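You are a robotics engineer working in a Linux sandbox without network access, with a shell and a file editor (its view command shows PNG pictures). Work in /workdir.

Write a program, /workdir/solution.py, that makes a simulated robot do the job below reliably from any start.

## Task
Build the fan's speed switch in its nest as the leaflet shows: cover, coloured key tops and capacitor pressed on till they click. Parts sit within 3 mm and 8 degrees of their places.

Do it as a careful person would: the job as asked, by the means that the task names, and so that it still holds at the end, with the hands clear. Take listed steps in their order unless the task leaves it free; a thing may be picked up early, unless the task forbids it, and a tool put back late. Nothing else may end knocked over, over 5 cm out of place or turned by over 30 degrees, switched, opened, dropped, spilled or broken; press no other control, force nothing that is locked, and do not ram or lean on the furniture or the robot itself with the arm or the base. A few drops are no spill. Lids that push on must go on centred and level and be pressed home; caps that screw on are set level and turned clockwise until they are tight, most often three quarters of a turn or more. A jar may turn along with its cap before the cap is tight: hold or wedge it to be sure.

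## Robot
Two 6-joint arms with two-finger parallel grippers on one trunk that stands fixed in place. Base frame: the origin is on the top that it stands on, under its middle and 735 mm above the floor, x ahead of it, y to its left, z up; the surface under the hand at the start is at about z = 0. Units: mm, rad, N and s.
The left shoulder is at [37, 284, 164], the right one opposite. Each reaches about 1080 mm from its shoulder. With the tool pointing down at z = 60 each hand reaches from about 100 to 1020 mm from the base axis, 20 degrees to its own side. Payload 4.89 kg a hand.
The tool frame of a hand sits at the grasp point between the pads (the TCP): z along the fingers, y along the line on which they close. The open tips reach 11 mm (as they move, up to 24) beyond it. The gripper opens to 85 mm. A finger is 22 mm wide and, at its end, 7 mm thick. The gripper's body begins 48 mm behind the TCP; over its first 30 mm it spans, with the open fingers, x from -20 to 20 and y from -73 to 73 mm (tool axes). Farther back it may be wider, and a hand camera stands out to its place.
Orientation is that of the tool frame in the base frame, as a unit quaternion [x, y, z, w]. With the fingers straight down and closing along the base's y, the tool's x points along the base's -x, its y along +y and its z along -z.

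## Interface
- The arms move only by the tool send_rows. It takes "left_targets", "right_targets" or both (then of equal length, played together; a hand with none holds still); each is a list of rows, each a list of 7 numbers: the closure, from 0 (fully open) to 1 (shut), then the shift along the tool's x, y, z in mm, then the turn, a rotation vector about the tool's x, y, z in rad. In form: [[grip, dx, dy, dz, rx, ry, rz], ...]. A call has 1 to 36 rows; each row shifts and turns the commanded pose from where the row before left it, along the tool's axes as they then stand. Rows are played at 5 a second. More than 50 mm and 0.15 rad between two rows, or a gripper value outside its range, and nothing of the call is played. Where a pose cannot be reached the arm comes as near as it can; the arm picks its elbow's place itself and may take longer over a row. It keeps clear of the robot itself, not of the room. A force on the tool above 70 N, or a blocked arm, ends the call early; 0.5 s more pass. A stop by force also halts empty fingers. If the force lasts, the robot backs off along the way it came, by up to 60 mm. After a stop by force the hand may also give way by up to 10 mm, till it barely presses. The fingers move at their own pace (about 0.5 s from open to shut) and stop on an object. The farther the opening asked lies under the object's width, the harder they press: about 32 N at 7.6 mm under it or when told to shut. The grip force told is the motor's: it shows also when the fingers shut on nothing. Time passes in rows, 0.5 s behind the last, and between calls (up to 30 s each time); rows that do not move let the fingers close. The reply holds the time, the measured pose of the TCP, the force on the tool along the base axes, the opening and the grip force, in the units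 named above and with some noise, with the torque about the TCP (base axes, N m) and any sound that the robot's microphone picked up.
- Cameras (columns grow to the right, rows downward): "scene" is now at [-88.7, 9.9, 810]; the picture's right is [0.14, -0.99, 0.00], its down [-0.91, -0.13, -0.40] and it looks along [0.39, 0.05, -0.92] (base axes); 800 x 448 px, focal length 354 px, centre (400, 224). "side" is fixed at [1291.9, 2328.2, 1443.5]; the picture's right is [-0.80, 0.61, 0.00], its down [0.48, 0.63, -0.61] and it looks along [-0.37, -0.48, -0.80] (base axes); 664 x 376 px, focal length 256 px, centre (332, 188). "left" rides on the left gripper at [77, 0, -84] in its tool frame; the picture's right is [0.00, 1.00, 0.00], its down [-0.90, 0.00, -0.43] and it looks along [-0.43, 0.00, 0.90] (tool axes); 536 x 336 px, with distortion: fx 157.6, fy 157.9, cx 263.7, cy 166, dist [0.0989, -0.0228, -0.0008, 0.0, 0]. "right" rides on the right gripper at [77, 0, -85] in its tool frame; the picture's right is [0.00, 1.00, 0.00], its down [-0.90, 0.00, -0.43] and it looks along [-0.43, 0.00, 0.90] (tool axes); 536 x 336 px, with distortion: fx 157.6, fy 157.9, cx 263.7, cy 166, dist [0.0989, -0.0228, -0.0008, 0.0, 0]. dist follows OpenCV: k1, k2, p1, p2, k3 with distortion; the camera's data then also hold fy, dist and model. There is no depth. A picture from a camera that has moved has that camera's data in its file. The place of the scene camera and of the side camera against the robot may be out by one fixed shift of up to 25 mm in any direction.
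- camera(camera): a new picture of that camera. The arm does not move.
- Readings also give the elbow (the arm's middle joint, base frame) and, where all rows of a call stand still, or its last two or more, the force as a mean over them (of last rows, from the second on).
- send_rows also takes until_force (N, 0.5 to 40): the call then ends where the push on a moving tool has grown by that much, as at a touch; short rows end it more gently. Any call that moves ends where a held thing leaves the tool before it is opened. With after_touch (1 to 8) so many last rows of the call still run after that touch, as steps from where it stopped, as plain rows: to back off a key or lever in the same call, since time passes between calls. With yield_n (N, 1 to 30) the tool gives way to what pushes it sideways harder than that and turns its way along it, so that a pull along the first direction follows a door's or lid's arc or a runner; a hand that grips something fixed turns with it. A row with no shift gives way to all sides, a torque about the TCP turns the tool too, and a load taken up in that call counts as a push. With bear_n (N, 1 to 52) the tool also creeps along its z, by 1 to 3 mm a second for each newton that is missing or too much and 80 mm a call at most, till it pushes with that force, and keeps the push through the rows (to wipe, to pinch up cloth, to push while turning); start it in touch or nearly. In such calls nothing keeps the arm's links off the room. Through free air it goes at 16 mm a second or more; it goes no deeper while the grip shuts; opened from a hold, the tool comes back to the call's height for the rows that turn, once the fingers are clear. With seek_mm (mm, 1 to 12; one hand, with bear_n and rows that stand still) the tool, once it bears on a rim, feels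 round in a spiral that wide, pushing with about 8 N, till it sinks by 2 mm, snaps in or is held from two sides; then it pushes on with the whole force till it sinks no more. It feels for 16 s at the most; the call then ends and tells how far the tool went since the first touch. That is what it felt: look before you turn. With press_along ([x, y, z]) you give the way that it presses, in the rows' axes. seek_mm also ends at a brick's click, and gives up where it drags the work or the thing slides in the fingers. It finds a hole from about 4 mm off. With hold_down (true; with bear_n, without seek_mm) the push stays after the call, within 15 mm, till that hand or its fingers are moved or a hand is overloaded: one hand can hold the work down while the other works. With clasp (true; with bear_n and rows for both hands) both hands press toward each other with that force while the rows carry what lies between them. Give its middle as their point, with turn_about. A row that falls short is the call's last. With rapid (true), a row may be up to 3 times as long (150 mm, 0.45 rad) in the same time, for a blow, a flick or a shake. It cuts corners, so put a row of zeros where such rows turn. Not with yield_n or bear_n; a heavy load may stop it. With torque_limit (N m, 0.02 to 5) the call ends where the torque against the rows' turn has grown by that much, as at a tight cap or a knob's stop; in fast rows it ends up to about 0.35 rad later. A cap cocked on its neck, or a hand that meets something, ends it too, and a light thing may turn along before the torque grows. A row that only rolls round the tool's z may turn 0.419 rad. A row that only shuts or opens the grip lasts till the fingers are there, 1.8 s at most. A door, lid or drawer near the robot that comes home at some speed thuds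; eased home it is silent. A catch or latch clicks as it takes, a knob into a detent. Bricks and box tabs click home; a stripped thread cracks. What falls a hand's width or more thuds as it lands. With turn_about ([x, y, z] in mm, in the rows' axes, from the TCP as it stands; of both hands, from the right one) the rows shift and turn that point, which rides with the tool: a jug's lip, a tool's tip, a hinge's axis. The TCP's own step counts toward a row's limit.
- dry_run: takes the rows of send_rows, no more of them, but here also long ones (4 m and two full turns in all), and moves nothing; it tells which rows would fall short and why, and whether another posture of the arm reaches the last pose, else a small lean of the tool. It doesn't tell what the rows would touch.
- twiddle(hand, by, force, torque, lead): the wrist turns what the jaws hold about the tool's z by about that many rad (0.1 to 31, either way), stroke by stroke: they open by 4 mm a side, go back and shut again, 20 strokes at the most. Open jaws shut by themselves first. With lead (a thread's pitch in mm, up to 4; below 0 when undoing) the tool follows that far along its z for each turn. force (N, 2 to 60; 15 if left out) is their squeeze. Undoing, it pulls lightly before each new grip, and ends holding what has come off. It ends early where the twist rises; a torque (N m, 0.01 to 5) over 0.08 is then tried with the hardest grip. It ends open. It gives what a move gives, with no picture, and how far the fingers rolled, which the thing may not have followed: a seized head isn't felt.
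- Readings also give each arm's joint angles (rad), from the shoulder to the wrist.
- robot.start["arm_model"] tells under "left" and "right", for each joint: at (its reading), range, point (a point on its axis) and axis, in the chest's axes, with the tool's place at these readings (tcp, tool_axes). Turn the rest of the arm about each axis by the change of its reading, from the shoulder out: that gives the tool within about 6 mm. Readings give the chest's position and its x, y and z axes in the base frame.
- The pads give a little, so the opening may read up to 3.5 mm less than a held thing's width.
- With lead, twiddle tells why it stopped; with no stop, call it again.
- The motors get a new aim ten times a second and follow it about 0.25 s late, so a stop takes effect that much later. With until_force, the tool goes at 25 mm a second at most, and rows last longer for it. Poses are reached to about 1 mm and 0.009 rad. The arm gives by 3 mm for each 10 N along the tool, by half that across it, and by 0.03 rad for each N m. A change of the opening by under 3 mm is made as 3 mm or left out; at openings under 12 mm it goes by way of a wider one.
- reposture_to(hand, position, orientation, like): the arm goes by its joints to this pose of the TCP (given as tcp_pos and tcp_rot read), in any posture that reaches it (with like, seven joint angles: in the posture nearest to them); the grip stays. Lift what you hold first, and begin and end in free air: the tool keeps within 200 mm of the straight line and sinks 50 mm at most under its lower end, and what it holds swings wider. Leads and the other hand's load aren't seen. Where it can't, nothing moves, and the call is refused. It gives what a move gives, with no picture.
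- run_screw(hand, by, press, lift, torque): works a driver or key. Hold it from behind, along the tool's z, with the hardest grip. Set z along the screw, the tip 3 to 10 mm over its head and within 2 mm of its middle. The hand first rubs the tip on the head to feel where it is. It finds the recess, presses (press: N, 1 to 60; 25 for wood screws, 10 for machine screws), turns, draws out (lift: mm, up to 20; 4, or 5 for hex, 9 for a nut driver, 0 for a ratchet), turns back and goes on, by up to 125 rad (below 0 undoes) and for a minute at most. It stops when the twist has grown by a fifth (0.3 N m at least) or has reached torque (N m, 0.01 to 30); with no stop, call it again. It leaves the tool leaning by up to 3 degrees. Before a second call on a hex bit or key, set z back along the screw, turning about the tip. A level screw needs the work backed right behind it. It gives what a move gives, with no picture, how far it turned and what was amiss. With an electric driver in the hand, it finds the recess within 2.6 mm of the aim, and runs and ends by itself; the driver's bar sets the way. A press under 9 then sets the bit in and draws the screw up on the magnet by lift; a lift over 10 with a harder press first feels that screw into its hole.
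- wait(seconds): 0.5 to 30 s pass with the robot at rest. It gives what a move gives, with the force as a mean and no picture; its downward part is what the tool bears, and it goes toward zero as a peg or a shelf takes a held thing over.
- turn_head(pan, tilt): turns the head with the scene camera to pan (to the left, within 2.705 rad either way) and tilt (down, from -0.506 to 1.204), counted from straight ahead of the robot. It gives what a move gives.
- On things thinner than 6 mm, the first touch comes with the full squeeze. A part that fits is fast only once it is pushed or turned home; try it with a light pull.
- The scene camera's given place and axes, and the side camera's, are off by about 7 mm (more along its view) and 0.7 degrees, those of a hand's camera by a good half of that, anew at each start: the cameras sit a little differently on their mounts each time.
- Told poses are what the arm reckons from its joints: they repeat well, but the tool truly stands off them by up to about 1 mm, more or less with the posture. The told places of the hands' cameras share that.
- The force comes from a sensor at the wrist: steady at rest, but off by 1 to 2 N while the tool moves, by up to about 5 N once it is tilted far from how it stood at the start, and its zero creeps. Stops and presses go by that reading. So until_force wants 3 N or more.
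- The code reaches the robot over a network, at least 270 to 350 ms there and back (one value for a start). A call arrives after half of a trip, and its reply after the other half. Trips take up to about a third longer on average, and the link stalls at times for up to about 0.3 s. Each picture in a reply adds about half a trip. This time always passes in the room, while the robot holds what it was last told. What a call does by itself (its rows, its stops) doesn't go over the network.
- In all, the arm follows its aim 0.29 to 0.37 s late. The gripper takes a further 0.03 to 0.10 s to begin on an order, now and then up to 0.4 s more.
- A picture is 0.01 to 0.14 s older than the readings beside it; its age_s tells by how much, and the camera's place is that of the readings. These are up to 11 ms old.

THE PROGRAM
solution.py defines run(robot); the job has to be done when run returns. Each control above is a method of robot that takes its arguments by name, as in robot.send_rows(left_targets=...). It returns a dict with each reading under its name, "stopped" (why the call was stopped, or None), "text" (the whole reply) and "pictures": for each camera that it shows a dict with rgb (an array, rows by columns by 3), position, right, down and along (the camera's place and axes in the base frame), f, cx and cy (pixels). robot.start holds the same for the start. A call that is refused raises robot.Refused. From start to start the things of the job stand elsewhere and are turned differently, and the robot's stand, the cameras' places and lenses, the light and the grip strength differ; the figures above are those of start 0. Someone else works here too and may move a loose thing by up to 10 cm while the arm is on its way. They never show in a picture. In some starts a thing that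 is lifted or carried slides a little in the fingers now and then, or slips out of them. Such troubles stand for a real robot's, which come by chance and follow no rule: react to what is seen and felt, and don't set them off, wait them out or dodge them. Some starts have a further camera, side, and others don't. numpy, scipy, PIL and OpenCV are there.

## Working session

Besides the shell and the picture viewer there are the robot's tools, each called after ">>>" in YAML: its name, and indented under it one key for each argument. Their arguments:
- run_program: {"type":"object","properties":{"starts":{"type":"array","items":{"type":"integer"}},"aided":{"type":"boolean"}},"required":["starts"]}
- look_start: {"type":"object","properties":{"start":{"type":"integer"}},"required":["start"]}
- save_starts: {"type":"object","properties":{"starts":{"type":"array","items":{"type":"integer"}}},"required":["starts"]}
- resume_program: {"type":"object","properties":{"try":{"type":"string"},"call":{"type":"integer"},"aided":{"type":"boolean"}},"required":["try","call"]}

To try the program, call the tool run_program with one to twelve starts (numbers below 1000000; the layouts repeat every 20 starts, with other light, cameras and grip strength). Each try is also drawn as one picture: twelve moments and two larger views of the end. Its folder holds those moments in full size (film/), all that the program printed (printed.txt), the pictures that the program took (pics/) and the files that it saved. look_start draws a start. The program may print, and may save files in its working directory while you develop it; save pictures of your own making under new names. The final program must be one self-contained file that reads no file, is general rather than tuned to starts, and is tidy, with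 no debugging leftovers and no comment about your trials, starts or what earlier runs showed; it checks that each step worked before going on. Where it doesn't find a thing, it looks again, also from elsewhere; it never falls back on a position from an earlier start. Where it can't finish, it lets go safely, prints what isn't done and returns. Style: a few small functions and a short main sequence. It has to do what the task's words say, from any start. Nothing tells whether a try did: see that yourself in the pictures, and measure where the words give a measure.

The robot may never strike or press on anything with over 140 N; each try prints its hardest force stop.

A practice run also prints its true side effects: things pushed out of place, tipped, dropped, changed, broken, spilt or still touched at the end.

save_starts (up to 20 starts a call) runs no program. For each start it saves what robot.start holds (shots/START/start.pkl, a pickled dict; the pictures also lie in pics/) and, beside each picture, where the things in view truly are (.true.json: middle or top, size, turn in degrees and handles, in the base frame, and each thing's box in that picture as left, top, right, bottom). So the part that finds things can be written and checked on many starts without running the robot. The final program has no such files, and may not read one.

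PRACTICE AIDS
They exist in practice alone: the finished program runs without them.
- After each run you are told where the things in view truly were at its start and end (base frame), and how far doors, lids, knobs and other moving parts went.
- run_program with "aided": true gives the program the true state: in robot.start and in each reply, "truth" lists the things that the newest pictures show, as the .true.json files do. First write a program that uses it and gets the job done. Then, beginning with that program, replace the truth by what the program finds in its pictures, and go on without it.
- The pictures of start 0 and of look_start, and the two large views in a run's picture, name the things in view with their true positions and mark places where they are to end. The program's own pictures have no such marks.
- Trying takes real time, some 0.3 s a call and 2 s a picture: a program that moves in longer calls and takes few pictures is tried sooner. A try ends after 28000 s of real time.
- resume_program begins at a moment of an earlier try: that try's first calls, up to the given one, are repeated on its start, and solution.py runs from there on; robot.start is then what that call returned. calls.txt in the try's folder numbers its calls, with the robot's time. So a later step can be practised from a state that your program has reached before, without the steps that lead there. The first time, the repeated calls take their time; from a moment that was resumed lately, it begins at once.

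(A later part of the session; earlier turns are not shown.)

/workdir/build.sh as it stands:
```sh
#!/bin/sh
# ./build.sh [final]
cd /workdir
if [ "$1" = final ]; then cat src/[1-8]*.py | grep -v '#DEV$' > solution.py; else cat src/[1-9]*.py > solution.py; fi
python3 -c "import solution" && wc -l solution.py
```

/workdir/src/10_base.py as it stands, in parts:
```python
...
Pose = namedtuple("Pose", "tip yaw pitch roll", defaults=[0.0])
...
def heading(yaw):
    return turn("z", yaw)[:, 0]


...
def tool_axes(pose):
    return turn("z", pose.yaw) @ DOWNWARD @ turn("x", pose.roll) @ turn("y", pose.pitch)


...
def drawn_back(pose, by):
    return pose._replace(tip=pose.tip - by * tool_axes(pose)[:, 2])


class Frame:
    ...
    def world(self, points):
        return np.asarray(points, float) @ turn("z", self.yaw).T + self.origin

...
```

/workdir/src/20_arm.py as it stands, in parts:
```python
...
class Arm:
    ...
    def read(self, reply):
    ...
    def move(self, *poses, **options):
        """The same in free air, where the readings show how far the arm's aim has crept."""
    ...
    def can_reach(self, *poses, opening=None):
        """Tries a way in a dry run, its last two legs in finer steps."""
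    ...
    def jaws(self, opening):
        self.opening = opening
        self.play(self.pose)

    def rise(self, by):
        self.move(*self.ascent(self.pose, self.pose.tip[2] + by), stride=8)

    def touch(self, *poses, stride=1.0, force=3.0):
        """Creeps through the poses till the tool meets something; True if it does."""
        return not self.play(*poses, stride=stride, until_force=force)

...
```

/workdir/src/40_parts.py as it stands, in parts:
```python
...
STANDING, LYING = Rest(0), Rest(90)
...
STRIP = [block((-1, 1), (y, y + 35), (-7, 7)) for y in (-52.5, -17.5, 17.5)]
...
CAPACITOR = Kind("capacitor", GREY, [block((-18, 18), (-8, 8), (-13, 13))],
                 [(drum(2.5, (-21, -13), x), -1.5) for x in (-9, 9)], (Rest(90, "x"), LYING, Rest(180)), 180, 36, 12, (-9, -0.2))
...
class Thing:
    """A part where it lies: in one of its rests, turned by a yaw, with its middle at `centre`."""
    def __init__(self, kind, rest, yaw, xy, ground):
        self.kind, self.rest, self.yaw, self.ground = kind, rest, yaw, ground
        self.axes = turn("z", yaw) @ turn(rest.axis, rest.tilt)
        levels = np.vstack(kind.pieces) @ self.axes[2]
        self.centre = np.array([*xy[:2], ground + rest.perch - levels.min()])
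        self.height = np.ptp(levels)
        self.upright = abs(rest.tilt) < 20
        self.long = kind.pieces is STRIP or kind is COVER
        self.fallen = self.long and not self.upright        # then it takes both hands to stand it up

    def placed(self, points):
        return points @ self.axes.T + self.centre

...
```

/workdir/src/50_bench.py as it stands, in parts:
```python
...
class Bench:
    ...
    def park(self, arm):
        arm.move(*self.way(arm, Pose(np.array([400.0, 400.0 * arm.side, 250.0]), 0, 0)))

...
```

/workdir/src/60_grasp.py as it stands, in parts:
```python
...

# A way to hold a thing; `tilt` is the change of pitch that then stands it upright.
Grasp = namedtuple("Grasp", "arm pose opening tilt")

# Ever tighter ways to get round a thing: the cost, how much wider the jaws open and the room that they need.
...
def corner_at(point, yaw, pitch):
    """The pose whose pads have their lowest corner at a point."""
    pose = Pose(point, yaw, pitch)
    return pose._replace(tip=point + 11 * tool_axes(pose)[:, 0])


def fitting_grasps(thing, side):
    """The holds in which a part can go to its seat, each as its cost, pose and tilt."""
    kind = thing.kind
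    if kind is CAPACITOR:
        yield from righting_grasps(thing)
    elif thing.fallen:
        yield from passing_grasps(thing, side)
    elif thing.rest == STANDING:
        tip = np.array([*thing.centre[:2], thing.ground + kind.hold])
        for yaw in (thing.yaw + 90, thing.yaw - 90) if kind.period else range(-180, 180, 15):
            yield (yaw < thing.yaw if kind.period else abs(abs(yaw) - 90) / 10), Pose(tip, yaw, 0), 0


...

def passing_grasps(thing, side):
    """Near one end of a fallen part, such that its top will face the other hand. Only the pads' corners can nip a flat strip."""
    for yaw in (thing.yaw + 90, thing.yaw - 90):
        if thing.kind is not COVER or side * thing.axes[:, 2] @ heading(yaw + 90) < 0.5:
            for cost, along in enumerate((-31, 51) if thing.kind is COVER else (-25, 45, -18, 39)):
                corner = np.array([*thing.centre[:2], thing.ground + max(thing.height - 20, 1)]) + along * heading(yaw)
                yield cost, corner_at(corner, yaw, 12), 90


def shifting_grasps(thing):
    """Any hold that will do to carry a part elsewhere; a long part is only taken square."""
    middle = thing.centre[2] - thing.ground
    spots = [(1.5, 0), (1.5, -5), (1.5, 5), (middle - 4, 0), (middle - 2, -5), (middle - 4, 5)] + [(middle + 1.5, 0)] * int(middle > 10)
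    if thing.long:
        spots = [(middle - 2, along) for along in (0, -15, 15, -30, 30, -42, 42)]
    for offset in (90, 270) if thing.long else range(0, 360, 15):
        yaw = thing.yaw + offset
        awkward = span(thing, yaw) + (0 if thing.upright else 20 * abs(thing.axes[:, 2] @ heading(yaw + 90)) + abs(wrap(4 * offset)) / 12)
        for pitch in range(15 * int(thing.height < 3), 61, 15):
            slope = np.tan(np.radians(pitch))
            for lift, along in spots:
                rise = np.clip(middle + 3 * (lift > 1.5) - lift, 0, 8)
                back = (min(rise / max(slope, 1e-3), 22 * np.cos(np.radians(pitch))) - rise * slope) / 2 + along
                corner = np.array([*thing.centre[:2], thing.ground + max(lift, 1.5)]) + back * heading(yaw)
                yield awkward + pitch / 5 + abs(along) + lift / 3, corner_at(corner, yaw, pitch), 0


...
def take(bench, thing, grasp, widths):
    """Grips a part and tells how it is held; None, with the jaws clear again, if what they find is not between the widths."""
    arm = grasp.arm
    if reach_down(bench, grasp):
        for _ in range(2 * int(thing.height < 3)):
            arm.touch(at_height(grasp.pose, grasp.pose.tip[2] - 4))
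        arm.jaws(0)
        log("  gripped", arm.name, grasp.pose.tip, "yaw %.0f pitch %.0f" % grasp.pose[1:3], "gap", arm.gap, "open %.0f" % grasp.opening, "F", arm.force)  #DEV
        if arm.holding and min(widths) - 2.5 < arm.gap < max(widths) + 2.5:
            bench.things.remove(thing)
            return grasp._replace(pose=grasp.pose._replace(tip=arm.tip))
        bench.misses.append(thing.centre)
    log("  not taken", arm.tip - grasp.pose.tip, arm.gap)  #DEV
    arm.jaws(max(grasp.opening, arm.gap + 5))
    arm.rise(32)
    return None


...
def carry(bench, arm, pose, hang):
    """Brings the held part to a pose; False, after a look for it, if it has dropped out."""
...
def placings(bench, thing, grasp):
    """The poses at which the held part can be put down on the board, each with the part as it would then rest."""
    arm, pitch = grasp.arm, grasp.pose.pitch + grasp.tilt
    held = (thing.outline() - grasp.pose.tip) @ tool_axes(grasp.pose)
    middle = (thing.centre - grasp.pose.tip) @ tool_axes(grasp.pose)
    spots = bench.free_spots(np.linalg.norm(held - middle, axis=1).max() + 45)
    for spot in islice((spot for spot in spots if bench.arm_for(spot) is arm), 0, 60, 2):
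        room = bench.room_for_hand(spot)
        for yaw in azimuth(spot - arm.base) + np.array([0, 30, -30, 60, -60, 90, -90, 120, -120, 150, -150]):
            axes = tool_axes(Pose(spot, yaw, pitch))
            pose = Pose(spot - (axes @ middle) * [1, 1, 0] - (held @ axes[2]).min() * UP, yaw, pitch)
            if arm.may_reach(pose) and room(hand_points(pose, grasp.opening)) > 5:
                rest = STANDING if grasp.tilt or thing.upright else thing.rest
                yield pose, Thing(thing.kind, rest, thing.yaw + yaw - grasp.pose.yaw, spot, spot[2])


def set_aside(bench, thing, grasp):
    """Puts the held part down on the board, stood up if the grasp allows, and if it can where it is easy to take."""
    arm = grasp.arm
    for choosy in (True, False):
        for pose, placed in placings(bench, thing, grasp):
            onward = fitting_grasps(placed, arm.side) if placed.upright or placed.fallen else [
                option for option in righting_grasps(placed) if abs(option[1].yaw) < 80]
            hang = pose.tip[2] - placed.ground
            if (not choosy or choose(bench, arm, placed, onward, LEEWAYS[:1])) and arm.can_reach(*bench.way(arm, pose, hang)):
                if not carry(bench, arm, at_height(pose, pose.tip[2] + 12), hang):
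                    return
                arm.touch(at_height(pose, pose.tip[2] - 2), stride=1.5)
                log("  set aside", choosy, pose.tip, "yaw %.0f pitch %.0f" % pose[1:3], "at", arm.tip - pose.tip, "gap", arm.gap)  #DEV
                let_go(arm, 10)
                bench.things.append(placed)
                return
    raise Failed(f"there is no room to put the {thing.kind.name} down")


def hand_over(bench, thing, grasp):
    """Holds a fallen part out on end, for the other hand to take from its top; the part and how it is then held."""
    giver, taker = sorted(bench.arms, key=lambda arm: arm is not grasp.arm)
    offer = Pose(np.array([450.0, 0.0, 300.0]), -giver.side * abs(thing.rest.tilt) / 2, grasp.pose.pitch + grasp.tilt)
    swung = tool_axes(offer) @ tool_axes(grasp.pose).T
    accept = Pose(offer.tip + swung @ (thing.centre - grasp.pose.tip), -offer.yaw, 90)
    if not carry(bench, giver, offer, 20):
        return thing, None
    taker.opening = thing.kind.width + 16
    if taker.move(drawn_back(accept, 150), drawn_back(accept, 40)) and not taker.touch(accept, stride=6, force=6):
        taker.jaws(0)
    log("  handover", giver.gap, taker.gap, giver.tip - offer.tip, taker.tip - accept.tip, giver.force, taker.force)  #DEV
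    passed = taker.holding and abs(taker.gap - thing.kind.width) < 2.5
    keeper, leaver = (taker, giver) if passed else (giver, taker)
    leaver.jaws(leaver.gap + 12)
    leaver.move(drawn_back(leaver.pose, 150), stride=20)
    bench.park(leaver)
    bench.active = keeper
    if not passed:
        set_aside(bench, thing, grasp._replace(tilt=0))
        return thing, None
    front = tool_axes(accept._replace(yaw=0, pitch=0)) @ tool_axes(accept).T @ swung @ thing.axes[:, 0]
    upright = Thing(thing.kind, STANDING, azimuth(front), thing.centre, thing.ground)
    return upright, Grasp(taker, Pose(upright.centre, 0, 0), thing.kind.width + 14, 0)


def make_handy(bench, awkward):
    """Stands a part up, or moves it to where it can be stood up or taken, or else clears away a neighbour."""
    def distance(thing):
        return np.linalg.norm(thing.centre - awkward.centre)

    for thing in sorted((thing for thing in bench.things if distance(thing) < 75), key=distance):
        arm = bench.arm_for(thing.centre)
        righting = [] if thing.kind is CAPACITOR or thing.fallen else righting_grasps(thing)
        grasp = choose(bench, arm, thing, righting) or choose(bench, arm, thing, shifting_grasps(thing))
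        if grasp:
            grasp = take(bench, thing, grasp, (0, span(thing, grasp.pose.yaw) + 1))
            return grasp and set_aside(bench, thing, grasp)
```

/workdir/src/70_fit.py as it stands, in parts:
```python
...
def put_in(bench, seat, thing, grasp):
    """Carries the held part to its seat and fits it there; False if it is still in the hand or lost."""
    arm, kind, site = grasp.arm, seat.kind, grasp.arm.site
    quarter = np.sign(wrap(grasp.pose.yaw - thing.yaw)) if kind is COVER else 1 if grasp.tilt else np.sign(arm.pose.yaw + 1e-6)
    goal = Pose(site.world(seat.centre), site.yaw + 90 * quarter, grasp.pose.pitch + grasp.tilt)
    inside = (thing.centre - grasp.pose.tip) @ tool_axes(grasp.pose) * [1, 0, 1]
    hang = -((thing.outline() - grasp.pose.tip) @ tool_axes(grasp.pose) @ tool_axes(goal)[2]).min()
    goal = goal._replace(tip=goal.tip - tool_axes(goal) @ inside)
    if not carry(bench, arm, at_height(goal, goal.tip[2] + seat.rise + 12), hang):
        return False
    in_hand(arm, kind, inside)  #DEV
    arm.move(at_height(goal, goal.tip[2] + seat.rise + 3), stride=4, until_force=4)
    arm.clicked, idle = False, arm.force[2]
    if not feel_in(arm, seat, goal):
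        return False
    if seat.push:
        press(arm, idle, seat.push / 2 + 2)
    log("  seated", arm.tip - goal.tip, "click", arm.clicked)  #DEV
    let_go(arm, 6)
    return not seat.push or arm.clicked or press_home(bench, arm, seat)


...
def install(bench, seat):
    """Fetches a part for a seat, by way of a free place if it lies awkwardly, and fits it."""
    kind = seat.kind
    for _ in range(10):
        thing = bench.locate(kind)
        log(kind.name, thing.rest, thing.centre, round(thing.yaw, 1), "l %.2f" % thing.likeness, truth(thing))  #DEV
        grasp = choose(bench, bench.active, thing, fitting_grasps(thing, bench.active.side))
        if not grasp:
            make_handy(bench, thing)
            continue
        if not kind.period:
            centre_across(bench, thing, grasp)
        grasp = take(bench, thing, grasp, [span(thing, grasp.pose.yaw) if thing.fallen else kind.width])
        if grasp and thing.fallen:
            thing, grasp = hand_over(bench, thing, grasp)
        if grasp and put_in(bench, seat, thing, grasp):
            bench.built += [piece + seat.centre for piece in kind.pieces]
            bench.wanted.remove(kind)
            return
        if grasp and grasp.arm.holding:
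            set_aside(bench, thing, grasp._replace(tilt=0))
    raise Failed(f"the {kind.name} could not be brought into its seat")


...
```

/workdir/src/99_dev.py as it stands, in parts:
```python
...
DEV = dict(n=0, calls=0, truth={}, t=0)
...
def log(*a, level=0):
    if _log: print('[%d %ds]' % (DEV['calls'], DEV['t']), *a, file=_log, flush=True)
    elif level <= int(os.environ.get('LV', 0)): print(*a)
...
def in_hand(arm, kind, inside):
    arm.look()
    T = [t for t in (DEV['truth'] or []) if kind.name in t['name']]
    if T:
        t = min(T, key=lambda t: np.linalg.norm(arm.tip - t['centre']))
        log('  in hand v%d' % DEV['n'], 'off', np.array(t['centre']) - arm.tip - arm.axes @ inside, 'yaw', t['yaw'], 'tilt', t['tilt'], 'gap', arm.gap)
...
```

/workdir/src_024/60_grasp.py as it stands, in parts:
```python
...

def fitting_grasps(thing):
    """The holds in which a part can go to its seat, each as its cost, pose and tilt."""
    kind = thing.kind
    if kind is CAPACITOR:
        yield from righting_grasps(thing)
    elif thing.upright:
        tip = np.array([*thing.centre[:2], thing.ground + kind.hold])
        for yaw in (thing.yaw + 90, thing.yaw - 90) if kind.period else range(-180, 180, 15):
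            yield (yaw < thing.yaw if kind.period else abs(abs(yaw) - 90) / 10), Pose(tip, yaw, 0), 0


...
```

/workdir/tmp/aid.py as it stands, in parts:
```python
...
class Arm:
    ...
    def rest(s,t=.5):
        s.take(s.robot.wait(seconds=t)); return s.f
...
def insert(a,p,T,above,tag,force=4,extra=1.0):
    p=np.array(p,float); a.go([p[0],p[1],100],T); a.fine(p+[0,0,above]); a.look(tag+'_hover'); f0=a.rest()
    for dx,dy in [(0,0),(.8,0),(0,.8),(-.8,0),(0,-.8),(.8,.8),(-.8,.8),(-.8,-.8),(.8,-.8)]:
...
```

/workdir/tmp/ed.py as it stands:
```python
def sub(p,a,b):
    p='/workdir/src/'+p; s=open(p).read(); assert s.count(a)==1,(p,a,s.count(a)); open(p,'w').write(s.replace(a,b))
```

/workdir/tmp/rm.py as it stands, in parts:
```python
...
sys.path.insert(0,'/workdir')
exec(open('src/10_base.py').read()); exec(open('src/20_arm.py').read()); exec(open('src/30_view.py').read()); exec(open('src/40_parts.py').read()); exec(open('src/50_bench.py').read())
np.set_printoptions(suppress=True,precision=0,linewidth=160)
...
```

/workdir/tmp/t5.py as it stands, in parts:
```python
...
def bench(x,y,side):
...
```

```bash
cd /workdir; cp tmp/98_sabotage.py src/98_test.py; python3 - <<'E'
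import sys,re; sys.path.insert(0,'tmp')
from ed import sub
G='60_grasp.py'
s=open('src/'+G).read()
a=s.index('def passing_grasps'); b=s.index('def shifting_grasps(')
s=s[:a]+'''def nipping_grasps(thing):
    """By the edges of a flat strip, which only the pads' corners can hold, leaving its middle free."""
    for yaw in (thing.yaw + 90, thing.yaw - 90):
        for back in (22, 30, 38):
            yield back, corner_at(thing.centre - back * heading(yaw), yaw, 30), 0


'''+s[b:]
a=s.index('def hand_over'); b=s.index('def make_handy(')
s=s[:a]+'''def hand_over(bench, thing, grasp):
    """Holds a nipped strip out aslant, for the other hand to take by its faces; the strip and how it is then held."""
    giver, taker = sorted(bench.arms, key=lambda arm: arm is not grasp.arm)
    accept = Pose(bench.site.world([105, 0, 100]), 0, 0, 45 * taker.side)
    offer = Pose(accept.tip, 0, grasp.pose.pitch, 45 * giver.side)
    offer = offer._replace(tip=accept.tip - tool_axes(offer) @ grasp.offset(thing))
    giver.rise(24)
    if not carry(bench, giver, offer, 20):
        return thing, None
    approach = [drawn_back(accept, by) for by in (120, 40, 0)]
    taker.opening = 18
    if taker.can_reach(*approach) and taker.move(*approach[:2]) and not taker.touch(accept, stride=6, force=6):
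        taker.jaws(0)
    log("  handover", giver.gap, taker.gap, giver.tip - offer.tip, taker.tip - accept.tip, giver.force, taker.force)  #DEV
    bench.active, leaver = (taker, giver) if taker.holding and taker.gap < 4 else (giver, taker)
    leaver.jaws(leaver.gap + 12)
    leaver.move(drawn_back(leaver.pose, 120), stride=20)
    bench.park(leaver)
    if leaver is taker:
        return set_aside(bench, thing, grasp), None
    upright = Thing(thing.kind, STANDING, 90, thing.centre, thing.ground)
    return upright, Grasp(taker, Pose(upright.centre, 0, 0), 16, 0)


'''+s[b:]
s=s.replace('        return set_aside(bench, thing, grasp), None\n','        set_aside(bench, thing, grasp)\n        return thing, None\n')
s=s.replace('''# A way to hold a thing; `tilt` is the change of pitch that then stands it upright.
Grasp = namedtuple("Grasp", "arm pose opening tilt")
''','''class Grasp(namedtuple("Grasp", "arm pose opening tilt")):
    """A way to hold a thing; `tilt` is the change of pitch that then stands it upright."""

    def offset(self, thing):
        """Where the thing's middle is in the shut jaws, in the tool's axes."""
        return (thing.centre - self.pose.tip) @ tool_axes(self.pose) * [1, 0, 1]

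''')
open('src/'+G,'w').write(s)
sub(G,'def fitting_grasps(thing, side):','def fitting_grasps(thing):')
sub(G,'''    elif thing.fallen:
        yield from passing_grasps(thing, side)''','''    elif thing.flat:
        yield from nipping_grasps(thing)''')
sub(G,'range(15 * int(thing.height < 3), 61, 15)','range(30 if thing.flat else 0, 61, 15)')
sub(G,'for _ in range(2 * int(thing.height < 3)):','for _ in range(2 if thing.flat else 0):')
sub(G,'fitting_grasps(placed, arm.side) if placed.upright or placed.fallen else','fitting_grasps(placed) if placed.upright or placed.flat else')
sub(G,'thing.kind is CAPACITOR or thing.fallen else','thing.kind is CAPACITOR or thing.long else')
sub(G,'''    middle = (thing.centre - grasp.pose.tip) @ tool_axes(grasp.pose)
''','''    middle = grasp.offset(thing)
''')
P='40_parts.py'
sub(P,'''        levels = np.vstack(kind.pieces) @ self.axes[2]
        self.centre = np.array([*xy[:2], ground + rest.perch - levels.min()])
        self.height = np.ptp(levels)
''','''        self.centre = np.array([*xy[:2], ground + rest.perch - (np.vstack(kind.pieces) @ self.axes[2]).min()])
''')
sub(P,'''        self.fallen = self.long and not self.upright        # then it takes both hands to stand it up
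''','''        self.flat = kind.pieces is STRIP and rest == LYING
''')
F='70_fit.py'
sub(F,'fitting_grasps(thing, bench.active.side)','fitting_grasps(thing)')
sub(F,'if thing.fallen else kind.width','if thing.flat else kind.width')
sub(F,'if grasp and thing.fallen:','if grasp and thing.flat:')
sub(F,'''    inside = (thing.centre - grasp.pose.tip) @ tool_axes(grasp.pose) * [1, 0, 1]
''','')
sub(F,'tool_axes(goal) @ inside)','tool_axes(goal) @ grasp.offset(thing))')
sub(F,'in_hand(arm, kind, inside)','in_hand(arm, kind, grasp.offset(thing))')
E
sed -i 's/^STEPS = .*/STEPS = STEPS[:2]/' src/98_test.py; ./build.sh; for s in 101 108; do echo == $s; W=130 ./sh 027_start$s 3 44 | grep -v "probe\|out of reach"; done
```

```text
1219 solution.py
== 101
[124 196s]   SABOTAGE 16 [351.1 233.8 125.1] 4
[142 220s] contact strip x7+0 [383.8 237.3  24.2] 7.3 l 0.90 ERR [-0.2  0.3  1.2] tilt 4
[146 234s]   gripped left [383.8 237.3  22.2] yaw 97 pitch 0 gap 2.1 open 16 F [0.1 0.2 0.5]
[150 243s]   set aside True [260.3  49.9  22.2] yaw -62 pitch 0 at [0.2 0.2 0.3] gap 2.1
[159 252s] contact strip y0+0 [259.4  50.6  17.9] 28.4 l 0.97 ERR [-0.6  0.6 -1.1] tilt 0
[164 261s]   gripped left [259.4  50.6  17.9] yaw -62 pitch 0 gap 2.1 open 16 F [0.2 0.2 0.3]
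[171 276s]   seated [ 0.3 -0.4  1.8] click False
[180 287s] latch bar y0+0 [430.3 240.   17.9] -0.1 l 1.03 ERR [ 0.3 -0.  -1.1] tilt 0
[184 297s]   gripped left [430.3 240.   17.9] yaw 90 pitch 0 gap 2.1 open 16 F [-0.6 -0.4  0.4]
[191 308s]   SABOTAGE 15 [385.3 222.6 124.7] 4
[209 329s] latch bar y0+0 [421.6 221.7  17.9] 171.3 l 0.91 ERR [-0.4 -0.3 -1.1] tilt 0
[213 338s]   gripped left [421.6 221.7  17.9] yaw -99 pitch 0 gap 2.1 open 10 F [-0.1  0.1  0.8]
[217 351s]   seated [ 0.7 -0.2  0. ] click False
[226 363s] cover y0+0 [ 461.6 -213.9   24.6] 43.2 l 0.97 ERR [-0.4  0.1 -0.4] tilt 0
[230 375s]   gripped right [ 461.6 -213.9   23.8] yaw 133 pitch 0 gap 50.0 open 64 F [-0.1 -0.4  0.7]
[235 383s]     >> ['heard: thud'] gap 77.1 tip [ 424.8 -158.9  142.3]
[239 391s]   SABOTAGE cover [ 423.8 -191.6  167. ] 8
[253 419s]     >> ['stopped in row 4 (right hand): FORCE at 88 N
[263 432s] cover y180+0 [ 424.9 -151.3   24.6] 271.2 l 0.92 ERR [ 1.9 -0.3 -0.4] tilt 0
[266 443s]   not taken [ 9.7 -4.3  2.5] 65.2
[275 452s] cover y180+0 [ 425.6 -155.8   24.6] 270.9 l 0.93 ERR [ 2.6 -0.8 -0.4] tilt 0
[278 466s]   not taken [ 33.7 -34.6  22.4] 57.6
[320 574s]     >> ['stopped in row 10 (right hand): FORCE at 70 N
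[323 577s]     >> ['stopped in row 5 (right hand): FORCE at 74 N
[358 663s]     >> ['stopped in row 10 (right hand): FORCE at 70 N
[361 666s]     >> ['stopped in row 5 (right hand): FORCE at 95 N
[396 747s]     >> ['stopped in row 11 (right hand): FORCE at 70 N
[399 750s]     >> ['stopped in row 5 (right hand): FORCE at 75 N
[402 783s]     >> ['stopped in row 9 (right hand): FORCE at 80 N
== 108
[124 188s]   SABOTAGE 16 [395.9 188.7 124. ] 4
[142 210s] contact strip y90+0 [348.1 180.5  12. ] 1.8 l 0.90 ERR [-0.9  0.5 -1. ] tilt 90
[148 226s]   gripped left [348.3 173.3  15.3] yaw 92 pitch 15 gap 14.0 open 28 F [0.3 0.8 2. ]
[152 235s]   set aside True [255.9   6.6  14.2] yaw -65 pitch 15 at [-0.4  0.3  0.2] gap 14.0
[161 244s] contact strip y90+0 [257.7   2.   12. ] 25.7 l 0.89 ERR [-1.3  1.  -1. ] tilt 90
[167 254s]   gripped left [272.6 -28.9  14.3] yaw -64 pitch 12 gap 14.0 open 28 F [ 0.7 -0.6  2.1]
[169 259s]   DROPPED at [407.5  -5.9 250.5]
[187 276s] contact strip y90+0 [410.3 -37.7  12. ] 62.8 l 0.79 ERR [-0.7 -0.7 -7. ] tilt 87
[193 287s]   gripped left [440.8 -53.3  14.3] yaw -27 pitch 12 gap 14.0 open 28 F [-0.7 -1.1  1.8]
[197 295s]   handover 14.0 0.0 [ -4.5 -20.2 -81.6] [   3.5 -232.6  -54.9] [-0.2 -3.1 -1.6] [-0.2 -1.   0.1]
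[203 305s]     >> ['stopped in row 12 (left hand): the held thing left the tool
[204 306s]   DROPPED at [ 372.2 -131.7   16.4]
[222 361s]     >> ['stopped in row 5 (right hand): FORCE at 92 N
[224 361s]   no view right Pose(tip=array([ 255.4, -300. ,  104.7]), yaw=0, pitch=22)
[225 361s]   no view right Pose(tip=array([ 336.1, -400. ,  109.4]), yaw=0, pitch=15)
[227 365s]     >> ['stopped in row 10 (right hand): FORCE at 70 N
[229 369s]     >> ['the right forearm leant on something, up to 80 N', 'stopped in row 8 (right hand): the arm was blocked (forear
[251 422s] contact strip y0+0 [293.4 -86.8  18.7] 70.9 l 0.79 ERR [-2.6  7.2 -0.3] tilt 90
[254 442s]   not taken [ 0.  56.4  3.5] 15.6
[263 451s] contact strip y0+0 [294.3 -97.   18.7] 70.4 l 0.85 ERR [-1.7 -3.  -0.3] tilt 90
[267 473s]   not taken [ 0.6 12.1  8.5] 9.6
[276 484s] contact strip y0+0 [294.5 -98.3  18.7] 70.4 l 0.85 ERR [-0.5 -3.3 -0.3] tilt 90
[280 497s]   not taken [ 0.3 16.9  8.3] 10.0
[289 507s] contact strip y90+0 [294.9 -95.   12.7] 70.7 l 0.75 ERR [ 0.9  2.  -6.3] tilt 104
[293 525s]   not taken [ 1.1 17.2 10.4] 21.6
[302 535s] contact strip y90+0 [294.  -96.   12.7] 72.7 l 0.75 ERR [ 1.   2.  -6.3] tilt 105
[306 553s]   not taken [ 0.8 15.  12.5] 18.8
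[315 563s] contact strip y90+0 [293.1 -95.9  12.7] 75.8 l 0.79 ERR [ 0.1  2.1 -5.3] tilt 107
[319 581s]   not taken [ 0.3 12.8 11.6] 18.8
```

>>> run_program:
  starts: [127,103,105,108,113,117]
  aided: true

```text
start 127: the program ran to its end; ended at 380 s after 237 calls; force stops 0; side effects: none; picture: runs/029_start127/film.png
truly, at the start (base frame, mm): latch bar middle [430.0, 140.0, 19.0], turned -90.0 degrees; contact strip middle [375.0, 140.0, 19.0], turned -90.0 degrees; key plunger middle [281.0, -317.0, 29.0], turned 112.0 degrees; key spring middle [238.0, 254.0, 24.0], turned 135.0 degrees; key plunger middle [224.0, -244.0, 29.0], turned -82.0 degrees; key spring middle [243.0, 165.0, 24.0], turned -95.0 degrees; key plunger middle [298.0, -387.0, 29.0], turned -15.0 degrees; key spring middle [296.0, 353.0, 24.0], turned 145.0 degrees; red key top middle [414.0, -268.0, 19.0], turned 155.0 degrees; white key top middle [464.0, -120.0, 19.0], turned -50.0 degrees; yellow key top middle [345.0, -300.0, 19.0], turned -90.0 degrees; green key top middle [486.0, -279.0, 19.0], turned 163.0 degrees; switch cover middle [464.0, -370.0, 25.0], turned 38.0 degrees; run capacitor middle [425.0, 303.0, 20.0], turned -28.0 degrees; speed switch leaflet middle [632.0, -50.0, 133.0], turned -90.0 degrees; switch housing middle [360.0, -70.0, 29.0], turned -90.0 degrees
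truly, at the end (base frame, mm): latch bar middle [374.0, -51.0, 24.0], turned -90.0 degrees; contact strip middle [345.0, -50.0, 24.0], turned -90.0 degrees; key plunger middle [281.0, -317.0, 29.0], turned 112.0 degrees; key plunger middle [224.0, -244.0, 29.0], turned -81.0 degrees; key spring middle [243.0, 165.0, 24.0], turned -95.0 degrees; key plunger middle [298.0, -387.0, 29.0], turned -15.0 degrees; key plunger middle [227.0, -419.0, 29.0], turned 160.0 degrees; red key top middle [414.0, -268.0, 19.0], turned 155.0 degrees; white key top middle [464.0, -120.0, 19.0], turned -50.0 degrees; yellow key top middle [345.0, -300.0, 19.0], turned -90.0 degrees; green key top middle [486.0, -279.0, 19.0], turned 163.0 degrees; switch cover middle [464.0, -370.0, 25.0], turned 38.0 degrees; run capacitor middle [425.0, 303.0, 20.0], turned -31.0 degrees; switch housing middle [360.0, -70.0, 29.0], turned -90.0 degrees; speed switch board middle [360.0, -50.0, 11.0], turned -90.0 degrees
real 1113 s

start 103: the program ran to its end; ended at 505 s after 334 calls; force stops 0; side effects: none; picture: runs/029_start103/film.png
truly, at the start (base frame, mm): latch bar middle [380.0, 190.0, 19.0], turned -90.0 degrees; contact strip middle [325.0, 190.0, 19.0], turned -90.0 degrees; red key top middle [404.0, -51.0, 19.0], turned -139.0 degrees; white key top middle [451.0, -33.0, 19.0], turned -55.0 degrees; switch cover middle [385.0, -220.0, 25.0], turned -90.0 degrees; speed switch leaflet middle [582.0, 0.0, 133.0], turned -90.0 degrees
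truly, at the end (base frame, mm): latch bar middle [324.0, 0.0, 24.0], turned 90.0 degrees; contact strip middle [295.0, 0.0, 24.0], turned -90.0 degrees; key plunger middle [240.0, -126.0, 29.0], turned 6.0 degrees; key plunger middle [131.0, -179.0, 17.0], turned 72.0 degrees; key plunger middle [223.0, -357.0, 29.0], turned -173.0 degrees; red key top middle [404.0, -51.0, 19.0], turned -139.0 degrees; white key top middle [451.0, -33.0, 19.0], turned -55.0 degrees; yellow key top middle [341.0, -377.0, 19.0], turned 134.0 degrees; green key top middle [316.0, -261.0, 19.0], turned 150.0 degrees; switch cover middle [385.0, -220.0, 25.0], turned -90.0 degrees
real 1484 s

start 105: the program ran to its end; ended at 365 s after 221 calls; force stops 0; side effects: none; picture: runs/029_start105/film.png
truly, at the start (base frame, mm): latch bar middle [380.0, 190.0, 19.0], turned -90.0 degrees; contact strip middle [325.0, 190.0, 19.0], turned -90.0 degrees; key plunger middle [136.0, -235.0, 17.0], turned -42.0 degrees; key plunger middle [191.0, -232.0, 29.0], turned -132.0 degrees; key plunger middle [178.0, -142.0, 29.0], turned -70.0 degrees; key plunger middle [225.0, -338.0, 29.0], turned -74.0 degrees; red key top middle [462.0, 64.0, 19.0], turned 76.0 degrees; white key top middle [409.0, -146.0, 19.0], turned -107.0 degrees; yellow key top middle [296.0, -396.0, 19.0], turned -139.0 degrees; green key top middle [283.0, -324.0, 19.0], turned -104.0 degrees; switch cover middle [372.0, -274.0, 25.0], turned -56.0 degrees; run capacitor middle [298.0, 295.0, 20.0], turned -49.0 degrees; speed switch leaflet middle [584.0, 107.0, 133.0], turned -91.0 degrees; speed switch board middle [310.0, 0.0, 11.0], turned -90.0 degrees; switch housing middle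 [310.0, -20.0, 29.0], turned -90.0 degrees
truly, at the end (base frame, mm): latch bar middle [324.0, -1.0, 24.0], turned -90.0 degrees; contact strip middle [295.0, -1.0, 24.0], turned -90.0 degrees; key plunger middle [136.0, -235.0, 17.0], turned -42.0 degrees; key plunger middle [191.0, -232.0, 29.0], turned -132.0 degrees; key spring middle [225.0, 200.0, 24.0], turned -90.0 degrees; key plunger middle [178.0, -142.0, 29.0], turned -70.0 degrees; key plunger middle [225.0, -338.0, 29.0], turned -74.0 degrees; red key top middle [462.0, 64.0, 19.0], turned 76.0 degrees; white key top middle [409.0, -146.0, 19.0], turned -107.0 degrees; yellow key top middle [296.0, -396.0, 19.0], turned -139.0 degrees; green key top middle [283.0, -324.0, 19.0], turned -104.0 degrees; switch cover middle [372.0, -274.0, 25.0], turned -56.0 degrees; run capacitor middle [298.0, 295.0, 20.0], turned -52.0 degrees; speed switch leaflet middle [584.0, 107.0, 133.0], turned -91.0 degrees
real 1033 s

start 108: the program ran to its end; ended at 374 s after 243 calls; force stops 0; side effects: none; picture: runs/029_start108/film.png
truly, at the start (base frame, mm): latch bar middle [430.0, 190.0, 19.0], turned -90.0 degrees; contact strip middle [375.0, 190.0, 19.0], turned -90.0 degrees; key plunger middle [308.0, -184.0, 29.0], turned -90.0 degrees; red key top middle [411.0, -165.0, 19.0], turned -23.0 degrees; white key top middle [487.0, -11.0, 19.0], turned 137.0 degrees; yellow key top middle [361.0, -244.0, 19.0], turned -135.0 degrees; green key top middle [502.0, -242.0, 19.0], turned 140.0 degrees; switch cover middle [487.0, -301.0, 25.0], turned 7.0 degrees; run capacitor middle [515.0, 272.0, 20.0], turned 12.0 degrees; speed switch leaflet middle [632.0, 0.0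, 133.0], turned -90.0 degrees; switch housing middle [360.0, -20.0, 29.0], turned -90.0 degrees; speed switch board middle [360.0, 0.0, 11.0], turned -90.0 degrees
truly, at the end (base frame, mm): latch bar middle [375.0, 0.0, 24.0], turned 90.0 degrees; contact strip middle [346.0, -1.0, 24.0], turned 90.0 degrees; key plunger middle [308.0, -184.0, 29.0], turned -90.0 degrees; key plunger middle [207.0, -140.0, 29.0], turned 179.0 degrees; key spring middle [269.0, 228.0, 24.0], turned 101.0 degrees; key plunger middle [240.0, -155.0, 29.0], turned 151.0 degrees; key plunger middle [270.0, -377.0, 29.0], turned 71.0 degrees; red key top middle [411.0, -165.0, 19.0], turned -23.0 degrees; white key top middle [487.0, -11.0, 19.0], turned 137.0 degrees; yellow key top middle [361.0, -244.0, 19.0], turned -135.0 degrees; green key top middle [502.0, -242.0, 19.0], turned 140.0 degrees; switch cover middle [487.0, -301.0, 25.0], turned 7.0 degrees; run capacitor middle [515.0, 272.0, 20.0], turned 12.0 degrees
real 1046 s

start 113: the program ran to its end; ended at 433 s after 260 calls; force stops 0; side effects: none; picture: runs/029_start113/film.png
truly, at the start (base frame, mm): latch bar middle [430.0, 240.0, 19.0], turned -90.0 degrees; contact strip middle [375.0, 240.0, 19.0], turned -90.0 degrees; key plunger middle [232.0, -116.0, 29.0], turned 30.0 degrees; key plunger middle [299.0, -300.0, 29.0], turned -38.0 degrees; key plunger middle [252.0, -192.0, 29.0], turned -45.0 degrees; key plunger middle [222.0, -313.0, 29.0], turned 9.0 degrees; red key top middle [464.0, 39.0, 19.0], turned 173.0 degrees; white key top middle [458.0, 116.0, 19.0], turned 103.0 degrees; yellow key top middle [509.0, -196.0, 19.0], turned 67.0 degrees; green key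 top middle [474.0, -265.0, 19.0], turned 57.0 degrees; switch cover middle [410.0, -260.0, 25.0], turned -93.0 degrees; run capacitor middle [448.0, 361.0, 20.0], turned 180.0 degrees; speed switch leaflet middle [632.0, 50.0, 133.0], turned -90.0 degrees
truly, at the end (base frame, mm): latch bar middle [374.0, 50.0, 24.0], turned 90.0 degrees; contact strip middle [345.0, 49.0, 24.0], turned 90.0 degrees; key plunger middle [232.0, -116.0, 29.0], turned 30.0 degrees; key plunger middle [299.0, -300.0, 29.0], turned -38.0 degrees; key spring middle [285.0, -65.0, 24.0], turned 87.0 degrees; key plunger middle [252.0, -192.0, 29.0], turned -45.0 degrees; key plunger middle [222.0, -313.0, 29.0], turned 9.0 degrees; red key top middle [464.0, 39.0, 19.0], turned 173.0 degrees; white key top middle [458.0, 116.0, 19.0], turned 103.0 degrees; yellow key top middle [509.0, -196.0, 19.0], turned 67.0 degrees; green key top middle [474.0, -265.0, 19.0], turned 57.0 degrees; switch cover middle [410.0, -260.0, 25.0], turned -93.0 degrees; run capacitor middle [448.0, 361.0, 20.0], turned -178.0 degrees; speed switch board middle [360.0, 50.0, 11.0], turned -90.0 degrees
real 1124 s

start 117: the program ran to its end; ended at 394 s after 249 calls; force stops 0; side effects: none; picture: runs/029_start117/film.png
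truly, at the start (base frame, mm): latch bar middle [430.0, 240.0, 19.0], turned -90.0 degrees; contact strip middle [375.0, 240.0, 19.0], turned -90.0 degrees; key plunger middle [216.0, -75.0, 29.0], turned 28.0 degrees; key plunger middle [231.0, -177.0, 29.0], turned -25.0 degrees; key plunger middle [294.0, -317.0, 29.0], turned 109.0 degrees; key plunger middle [228.0, -286.0, 29.0], turned 57.0 degrees; red key top middle [489.0, -68.0, 19.0], turned 53.0 degrees; white key top middle [467.0, 9.0, 19.0], turned 95.0 degrees; yellow key top middle [438.0, -285.0, 19.0], turned 76.0 degrees; green key top middle [331.0, -340.0, 19.0], turned 177.0 degrees; switch cover middle [461.0, -192.0, 25.0], turned -176.0 degrees; run capacitor middle [317.0, 343.0, 20.0], turned 70.0 degrees; speed switch leaflet middle [632.0, 50.0, 133.0], turned -90.0 degrees; switch housing middle [360.0, 30.0, 29.0], turned -90.0 degrees; speed switch board middle [360.0, 50.0, 11.0], turned -90.0 degrees
truly, at the end (base frame, mm): latch bar middle [375.0, 49.0, 24.0], turned -90.0 degrees; contact strip middle [345.0, 50.0, 24.0], turned -90.0 degrees; key plunger middle [216.0, -75.0, 29.0], turned 28.0 degrees; key plunger middle [231.0, -177.0, 29.0], turned -25.0 degrees; key spring middle [275.0, 250.0, 24.0], turned -90.0 degrees; key plunger middle [294.0, -317.0, 29.0], turned 109.0 degrees; key plunger middle [228.0, -286.0, 29.0], turned 57.0 degrees; red key top middle [489.0, -68.0, 19.0], turned 53.0 degrees; white key top middle [467.0, 9.0, 19.0], turned 95.0 degrees; yellow key top middle [438.0, -285.0, 19.0], turned 76.0 degrees; green key top middle [331.0, -340.0, 19.0], turned 177.0 degrees; switch cover middle [461.0, -192.0, 25.0], turned -176.0 degrees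; run capacitor middle [317.0, 343.0, 20.0], turned 71.0 degrees; speed switch board middle [360.0, 50.0, 11.0], turned -90.0 degrees
real 1129 s
```

```bash
cd /workdir; for s in 127 103 105 108 113 117; do echo == $s; W=150 ./sh 029_start$s 3 30 | grep -v "probe"; done
```

```text
== 127
[124 196s]   SABOTAGE 16 [402.9 104.3 128.4] 3
[142 217s] contact strip y90+0 [389.2 102.9  12.7] 1.4 l 0.88 ERR [ 0.2  0.9 -3.3] tilt 120
[148 231s]   gripped left [388.4 134.4  18.2] yaw -89 pitch 30 gap 2.1 open 28 F [ 0.4 -1.5  0. ]
[148 231s]   not taken [ 0.7 -0.3 -0.7] 2.1
[157 241s] contact strip y0+0 [389.4 101.6  18.7] 1.1 l 0.96 ERR [-0.6 -0.4 -0.3] tilt 180
[161 251s]   gripped left [389.  123.2  22.2] yaw -89 pitch 30 gap 2.1 open 16 F [ 0.6 -0.7 -0.7]
[166 258s]   set aside True [251.8 -30.9  22.3] yaw -67 pitch 30 at [-0.4 -0.1  0.1] gap 2.1
[175 266s] contact strip y0+0 [259.4 -49.7  18.7] 22.8 l 0.98 ERR [ 0.4  0.3 -0.3] tilt 180
[179 279s]   gripped left [259.4 -49.7  18.7] yaw 113 pitch 0 gap 2.1 open 16 F [-0.5 -0.1  0.1]
[183 291s]   seated [-0.3 -0.2  0.3] click False
[192 303s] latch bar y0+0 [430.  139.9  18.7] 0.0 l 1.01 ERR [-0.  -0.1 -0.3] tilt 0
[196 313s]   gripped left [430.  139.9  18.7] yaw 90 pitch 0 gap 2.1 open 16 F [-1.6 -0.5  0.3]
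[203 323s]   SABOTAGE 15 [405.6 107.3 128.2] 1
[221 343s] latch bar y0+0 [413.5 114.2  18.7] 4.9 l 0.91 ERR [ 0.5  0.2 -0.3] tilt 0
[225 354s]   gripped left [413.5 114.2  18.7] yaw 95 pitch 0 gap 2.1 open 7 F [-0.7 -0.4  0.3]
[229 366s]   seated [ 0.5 -0.2 -0.1] click False
== 103
[124 196s]   SABOTAGE 16 [328.1 171.6 127.1] 3
[142 219s] contact strip y0+0 [301.5 174.1  18.4] 175.0 l 0.98 ERR [-1.5  0.1 -0.6] tilt 0
[146 229s]   gripped left [301.5 174.1  18.4] yaw -95 pitch 0 gap 2.0 open 16 F [ 1.1  0.3 -0.4]
[150 242s]   seated [ 0.3 -0.1  0.3] click False
[159 252s] latch bar y0+0 [379.1 189.9  18.4] -0.1 l 0.99 ERR [-0.9 -0.1 -0.6] tilt 0
[163 263s]   gripped left [379.1 189.9  18.4] yaw 90 pitch 0 gap 2.0 open 16 F [ 1.3 -0.1  0.5]
[170 273s]   SABOTAGE 15 [396.9 172.4 127.9] 1
[188 293s] latch bar y90+0 [394.8 173.9  12.4] 0.5 l 0.88 ERR [-1.2 -0.1 -0.6] tilt 90
[194 305s]   gripped left [394.6 205.4  17.9] yaw -90 pitch 30 gap 14.0 open 28 F [1.5 0.5 1.5]
[196 310s]     >> ['heard: thud', 'stopped in row 11 (left hand): the held thing left the tool
[197 311s]   DROPPED at [387.3  77.6  98. ]
[215 328s] latch bar y90+0 [380.   47.1  12.4] 52.3 l 0.87 ERR [-1.   0.1 -0.6] tilt 90
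[230 345s]   gripped left [373.8  51.9  20.7] yaw -38 pitch 45 gap 14.0 open 28 F [ 0.8  0.2 -0.8]
[234 351s]   set aside True [206.5   7.   20. ] yaw -70 pitch 45 at [-0.2  0.3  0.1] gap 14.0
[243 361s] latch bar y90+0 [208.1   1.4  12.4] 19.4 l 0.86 ERR [-1.9  1.4 -0.6] tilt 90
[249 372s]   gripped left [197.6  31.2  17.9] yaw -71 pitch 30 gap 14.0 open 28 F [1.  0.9 1. ]
[250 374s]     >> ['stopped in row 3 (left hand): the held thing left the tool
[252 379s]   DROPPED at [383.4   4.3 102.7]
[270 397s] latch bar y90+0 [207.2   2.9  12.4] 19.0 l 0.86 ERR [-0.8  0.9 -0.6] tilt 90
[276 408s]   gripped left [196.9  32.7  17.9] yaw -71 pitch 30 gap 14.0 open 28 F [ 0.4 -0.6  1.8]
[277 410s]     >> ['stopped in row 3 (left hand): the held thing left the tool
[279 414s]   DROPPED at [383.1   5.1 103.7]
[297 433s] latch bar y90+0 [206.4   5.1  12.4] 19.3 l 0.86 ERR [-1.6  1.1 -0.6] tilt 90
[303 444s]   gripped left [196.   34.9  17.9] yaw -71 pitch 30 gap 14.0 open 28 F [-0.2 -0.1  1.6]
[309 457s]   handover 14.0 2.0 [-0.1  0.5  0.5] [-0.7  0.1  0.6] [ 0.1 -2.3 -3.2] [-1.2  3.7  4.8]
[326 491s]   seated [ 0.5 -2.2  2.2] click False
== 105
[124 198s]   SABOTAGE 16 [328.8 152.7 128.5] 1
[142 222s] contact strip x7+0 [317.8 158.3  24.9] 176.7 l 0.95 ERR [-0.2  0.3 -0.1] tilt 7
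[146 233s]   gripped left [318.7 173.3  22.9] yaw -93 pitch 0 gap 2.1 open 16 F [-0.5 -0.1  0.5]
[150 239s]   set aside True [205.   14.2  23.8] yaw -70 pitch 0 at [-0.  -0.1 -0.4] gap 2.1
[159 249s] contact strip y0+0 [210.6  -1.4  18.6] 19.5 l 0.97 ERR [-0.4  0.6 -0.4] tilt 0
[163 260s]   gripped left [210.6  -1.4  18.6] yaw 109 pitch 0 gap 2.1 open 16 F [0.  0.5 0.6]
[167 272s]   seated [ 0.  -0.1 -0.2] click False
[176 284s] latch bar y0+0 [380.3 189.8  18.6] -0.1 l 1.02 ERR [ 0.3 -0.2 -0.4] tilt 0
[180 295s]   gripped left [380.3 189.8  18.6] yaw 90 pitch 0 gap 2.1 open 16 F [-0.1 -0.2  1.1]
[187 305s]   SABOTAGE 15 [358.8 167.4 129.3] 1
[205 326s] latch bar y0+0 [367.5 174.2  18.6] 2.6 l 0.91 ERR [-0.5  1.2 -0.4] tilt 0
[209 338s]   gripped left [367.5 174.2  18.6] yaw 93 pitch 0 gap 2.1 open 16 F [-0.2 -0.4  0.7]
[213 350s]   seated [0.4 0.3 0.2] click False
== 108
[124 189s]   SABOTAGE 16 [349.3 167.  129.1] 1
[142 209s] contact strip y0+0 [357.2 163.1  18. ] 2.6 l 0.97 ERR [-0.8  0.1 -1. ] tilt 0
[146 221s]   gripped left [356.5 178.   16. ] yaw 93 pitch 0 gap 2.0 open 16 F [ 0.  -0.5  0.1]
[150 230s]   set aside True [265.9 -12.9  16.1] yaw -65 pitch 0 at [ 0.4 -0.1  0.2] gap 2.0
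[159 239s] contact strip y0+0 [259.6   0.6  18. ] 25.6 l 0.97 ERR [-1.4  0.6 -1. ] tilt 0
[164 246s]   gripped left [259.6   0.6  18. ] yaw -64 pitch 0 gap 2.0 open 16 F [ 0.2 -0.3  0.4]
[171 262s]   seated [ 0.1 -0.5 -0.2] click False
[180 271s] latch bar y0+0 [430.2 189.8  18. ] -0.2 l 1.04 ERR [ 0.2 -0.2 -1. ] tilt 0
[184 282s]   gripped left [430.2 189.8  18. ] yaw 90 pitch 0 gap 2.0 open 16 F [-1.1  0.1  0. ]
[191 292s]   SABOTAGE 15 [407.2 175.6 128.3] 3
[209 312s] latch bar y0+9 [432.8 179.6  27. ] 1.2 l 0.84 ERR [-0.2  0.6  1. ] tilt 0
[213 323s]   gripped left [432.8 179.6  25. ] yaw 91 pitch 0 gap 2.0 open 16 F [ 0.3 -0.2  0.2]
[217 332s]   set aside True [259.4   0.8  16.6] yaw -65 pitch 0 at [ 0.3 -0.7  2.1] gap 2.0
[226 340s] latch bar y0+0 [259.6   0.1  18. ] 25.5 l 0.90 ERR [-0.4  0.1 -1. ] tilt 0
[231 348s]   gripped left [259.6   0.1  18. ] yaw -65 pitch 0 gap 2.0 open 16 F [-0.1 -0.6  0.4]
[235 360s]   seated [ 0.3 -0.1 -0.1] click False
== 113
[124 202s]   SABOTAGE 16 [354.8 214.8 124.4] 4
[142 227s] contact strip y0+0 [388.4 213.7  18.5] -1.6 l 0.97 ERR [ 0.4 -0.3 -0.5] tilt 0
[146 240s]   gripped left [388.8 228.7  16.5] yaw 88 pitch 0 gap 2.0 open 16 F [ 0.2  0.1 -0.1]
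[150 249s]   set aside True [267.1  37.1  16.7] yaw -62 pitch 0 at [ 0.1 -0.1 -0.2] gap 2.0
[159 258s] contact strip y0+0 [260.   49.   18.5] 28.6 l 0.97 ERR [-1.   0.  -0.5] tilt 0
[164 266s]   gripped left [260.   49.   18.5] yaw -61 pitch 0 gap 2.0 open 16 F [ 0.3 -0.3  0.3]
[168 279s]   seated [ 0.5 -0.2  0.4] click False
[177 290s] latch bar y0+0 [430.4 239.8  18.5] -0.1 l 1.02 ERR [ 0.4 -0.2 -0.5] tilt 0
[181 300s]   gripped left [430.4 239.8  18.5] yaw 90 pitch 0 gap 2.0 open 16 F [0.  0.2 0. ]
[188 312s]   SABOTAGE 15 [413.5 214.  124.5] 4
[206 334s] latch bar y0+0 [448.3 210.2  18.5] 171.2 l 0.93 ERR [ 0.3  0.2 -0.5] tilt 0
[210 346s]   gripped left [450.6 225.   16.5] yaw 81 pitch 0 gap 2.0 open 16 F [0.5 0.  0.4]
[214 349s]     >> ['stopped in row 4 (left hand): the held thing left the tool
[215 350s]   DROPPED at [431.5 204.6  66.8]
[233 372s] latch bar y90+0 [450.  209.5  12.5] -1.1 l 0.87 ERR [-0.  -0.5 -0.5] tilt 90
[239 385s]   gripped left [450.6 241.1  18. ] yaw -91 pitch 30 gap 14.0 open 28 F [ 0.6 -0.1  0.3]
[245 399s]   handover 14.0 2.0 [-0.6  0.3  0.4] [0.  0.4 0.3] [ 0.2 -1.1 -1.2] [0.  0.8 2.6]
[252 419s]   seated [0.3 0.1 0.7] click False
== 117
[124 191s]   SABOTAGE 16 [352.  237.7 126.4] 3
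[142 215s] contact strip y90+0 [370.8 237.3  13.2] 6.3 l 0.84 ERR [ 0.8  0.3 -6.8] tilt 90
[148 230s]   gripped left [373.2 214.6  21.5] yaw 96 pitch 45 gap 13.9 open 28 F [-0.3  1.4  2.9]
[152 240s]   set aside True [249.8  69.9  19.9] yaw -62 pitch 45 at [-0.6  0.2  0.5] gap 13.9
[161 249s] contact strip y90+0 [259.8  50.8  13.2] 28.5 l 0.90 ERR [-0.2 -0.2  0.2] tilt 90
[170 260s]   gripped left [237.2  92.6  18.7] yaw -62 pitch 30 gap 13.9 open 22 F [ 0.4 -0.7  0.1]
[176 273s]   handover 13.9 2.0 [ 0.4 -0.4 -0. ] [-0.9 -0.1 -0.3] [-0.9  1.7 -0.5] [1.8 0.1 1.4]
[190 302s]   seated [-0.6 -1.5  0.3] click False
[199 314s] latch bar y0+0 [430.7 240.   19.2] -0.1 l 1.04 ERR [0.7 0.  0.2] tilt 0
[203 324s]   gripped left [430.7 240.   19.2] yaw 90 pitch 0 gap 2.0 open 16 F [-2.4  0.1  0.5]
[210 335s]   SABOTAGE 15 [419.5 232.9 126.9] 3
[228 353s] latch bar y0+0 [445.6 227.6  19.2] 171.2 l 0.92 ERR [0.6 1.6 0.2] tilt 0
[232 361s]   gripped left [445.6 227.6  19.2] yaw -99 pitch 0 gap 2.0 open 16 F [-0.1  0.1  0.7]
[241 380s]   seated [ 0.1  0.8 -0.1] click False
```

```bash
cd /workdir
rm src/98_test.py; python3 - <<'E'
import sys,re; sys.path.insert(0,'tmp')
from ed import sub
sub('60_grasp.py','''for back in (22, 30, 38):
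            yield back, corner_at(thing.centre - back * heading(yaw), yaw, 30), 0''','''for back in (17, 25, 35):
            yield back, corner_at(thing.centre - back * heading(yaw), yaw, 22), 0''')
E
./build.sh; cp -r src src_030
```

```text
1184 solution.py
```

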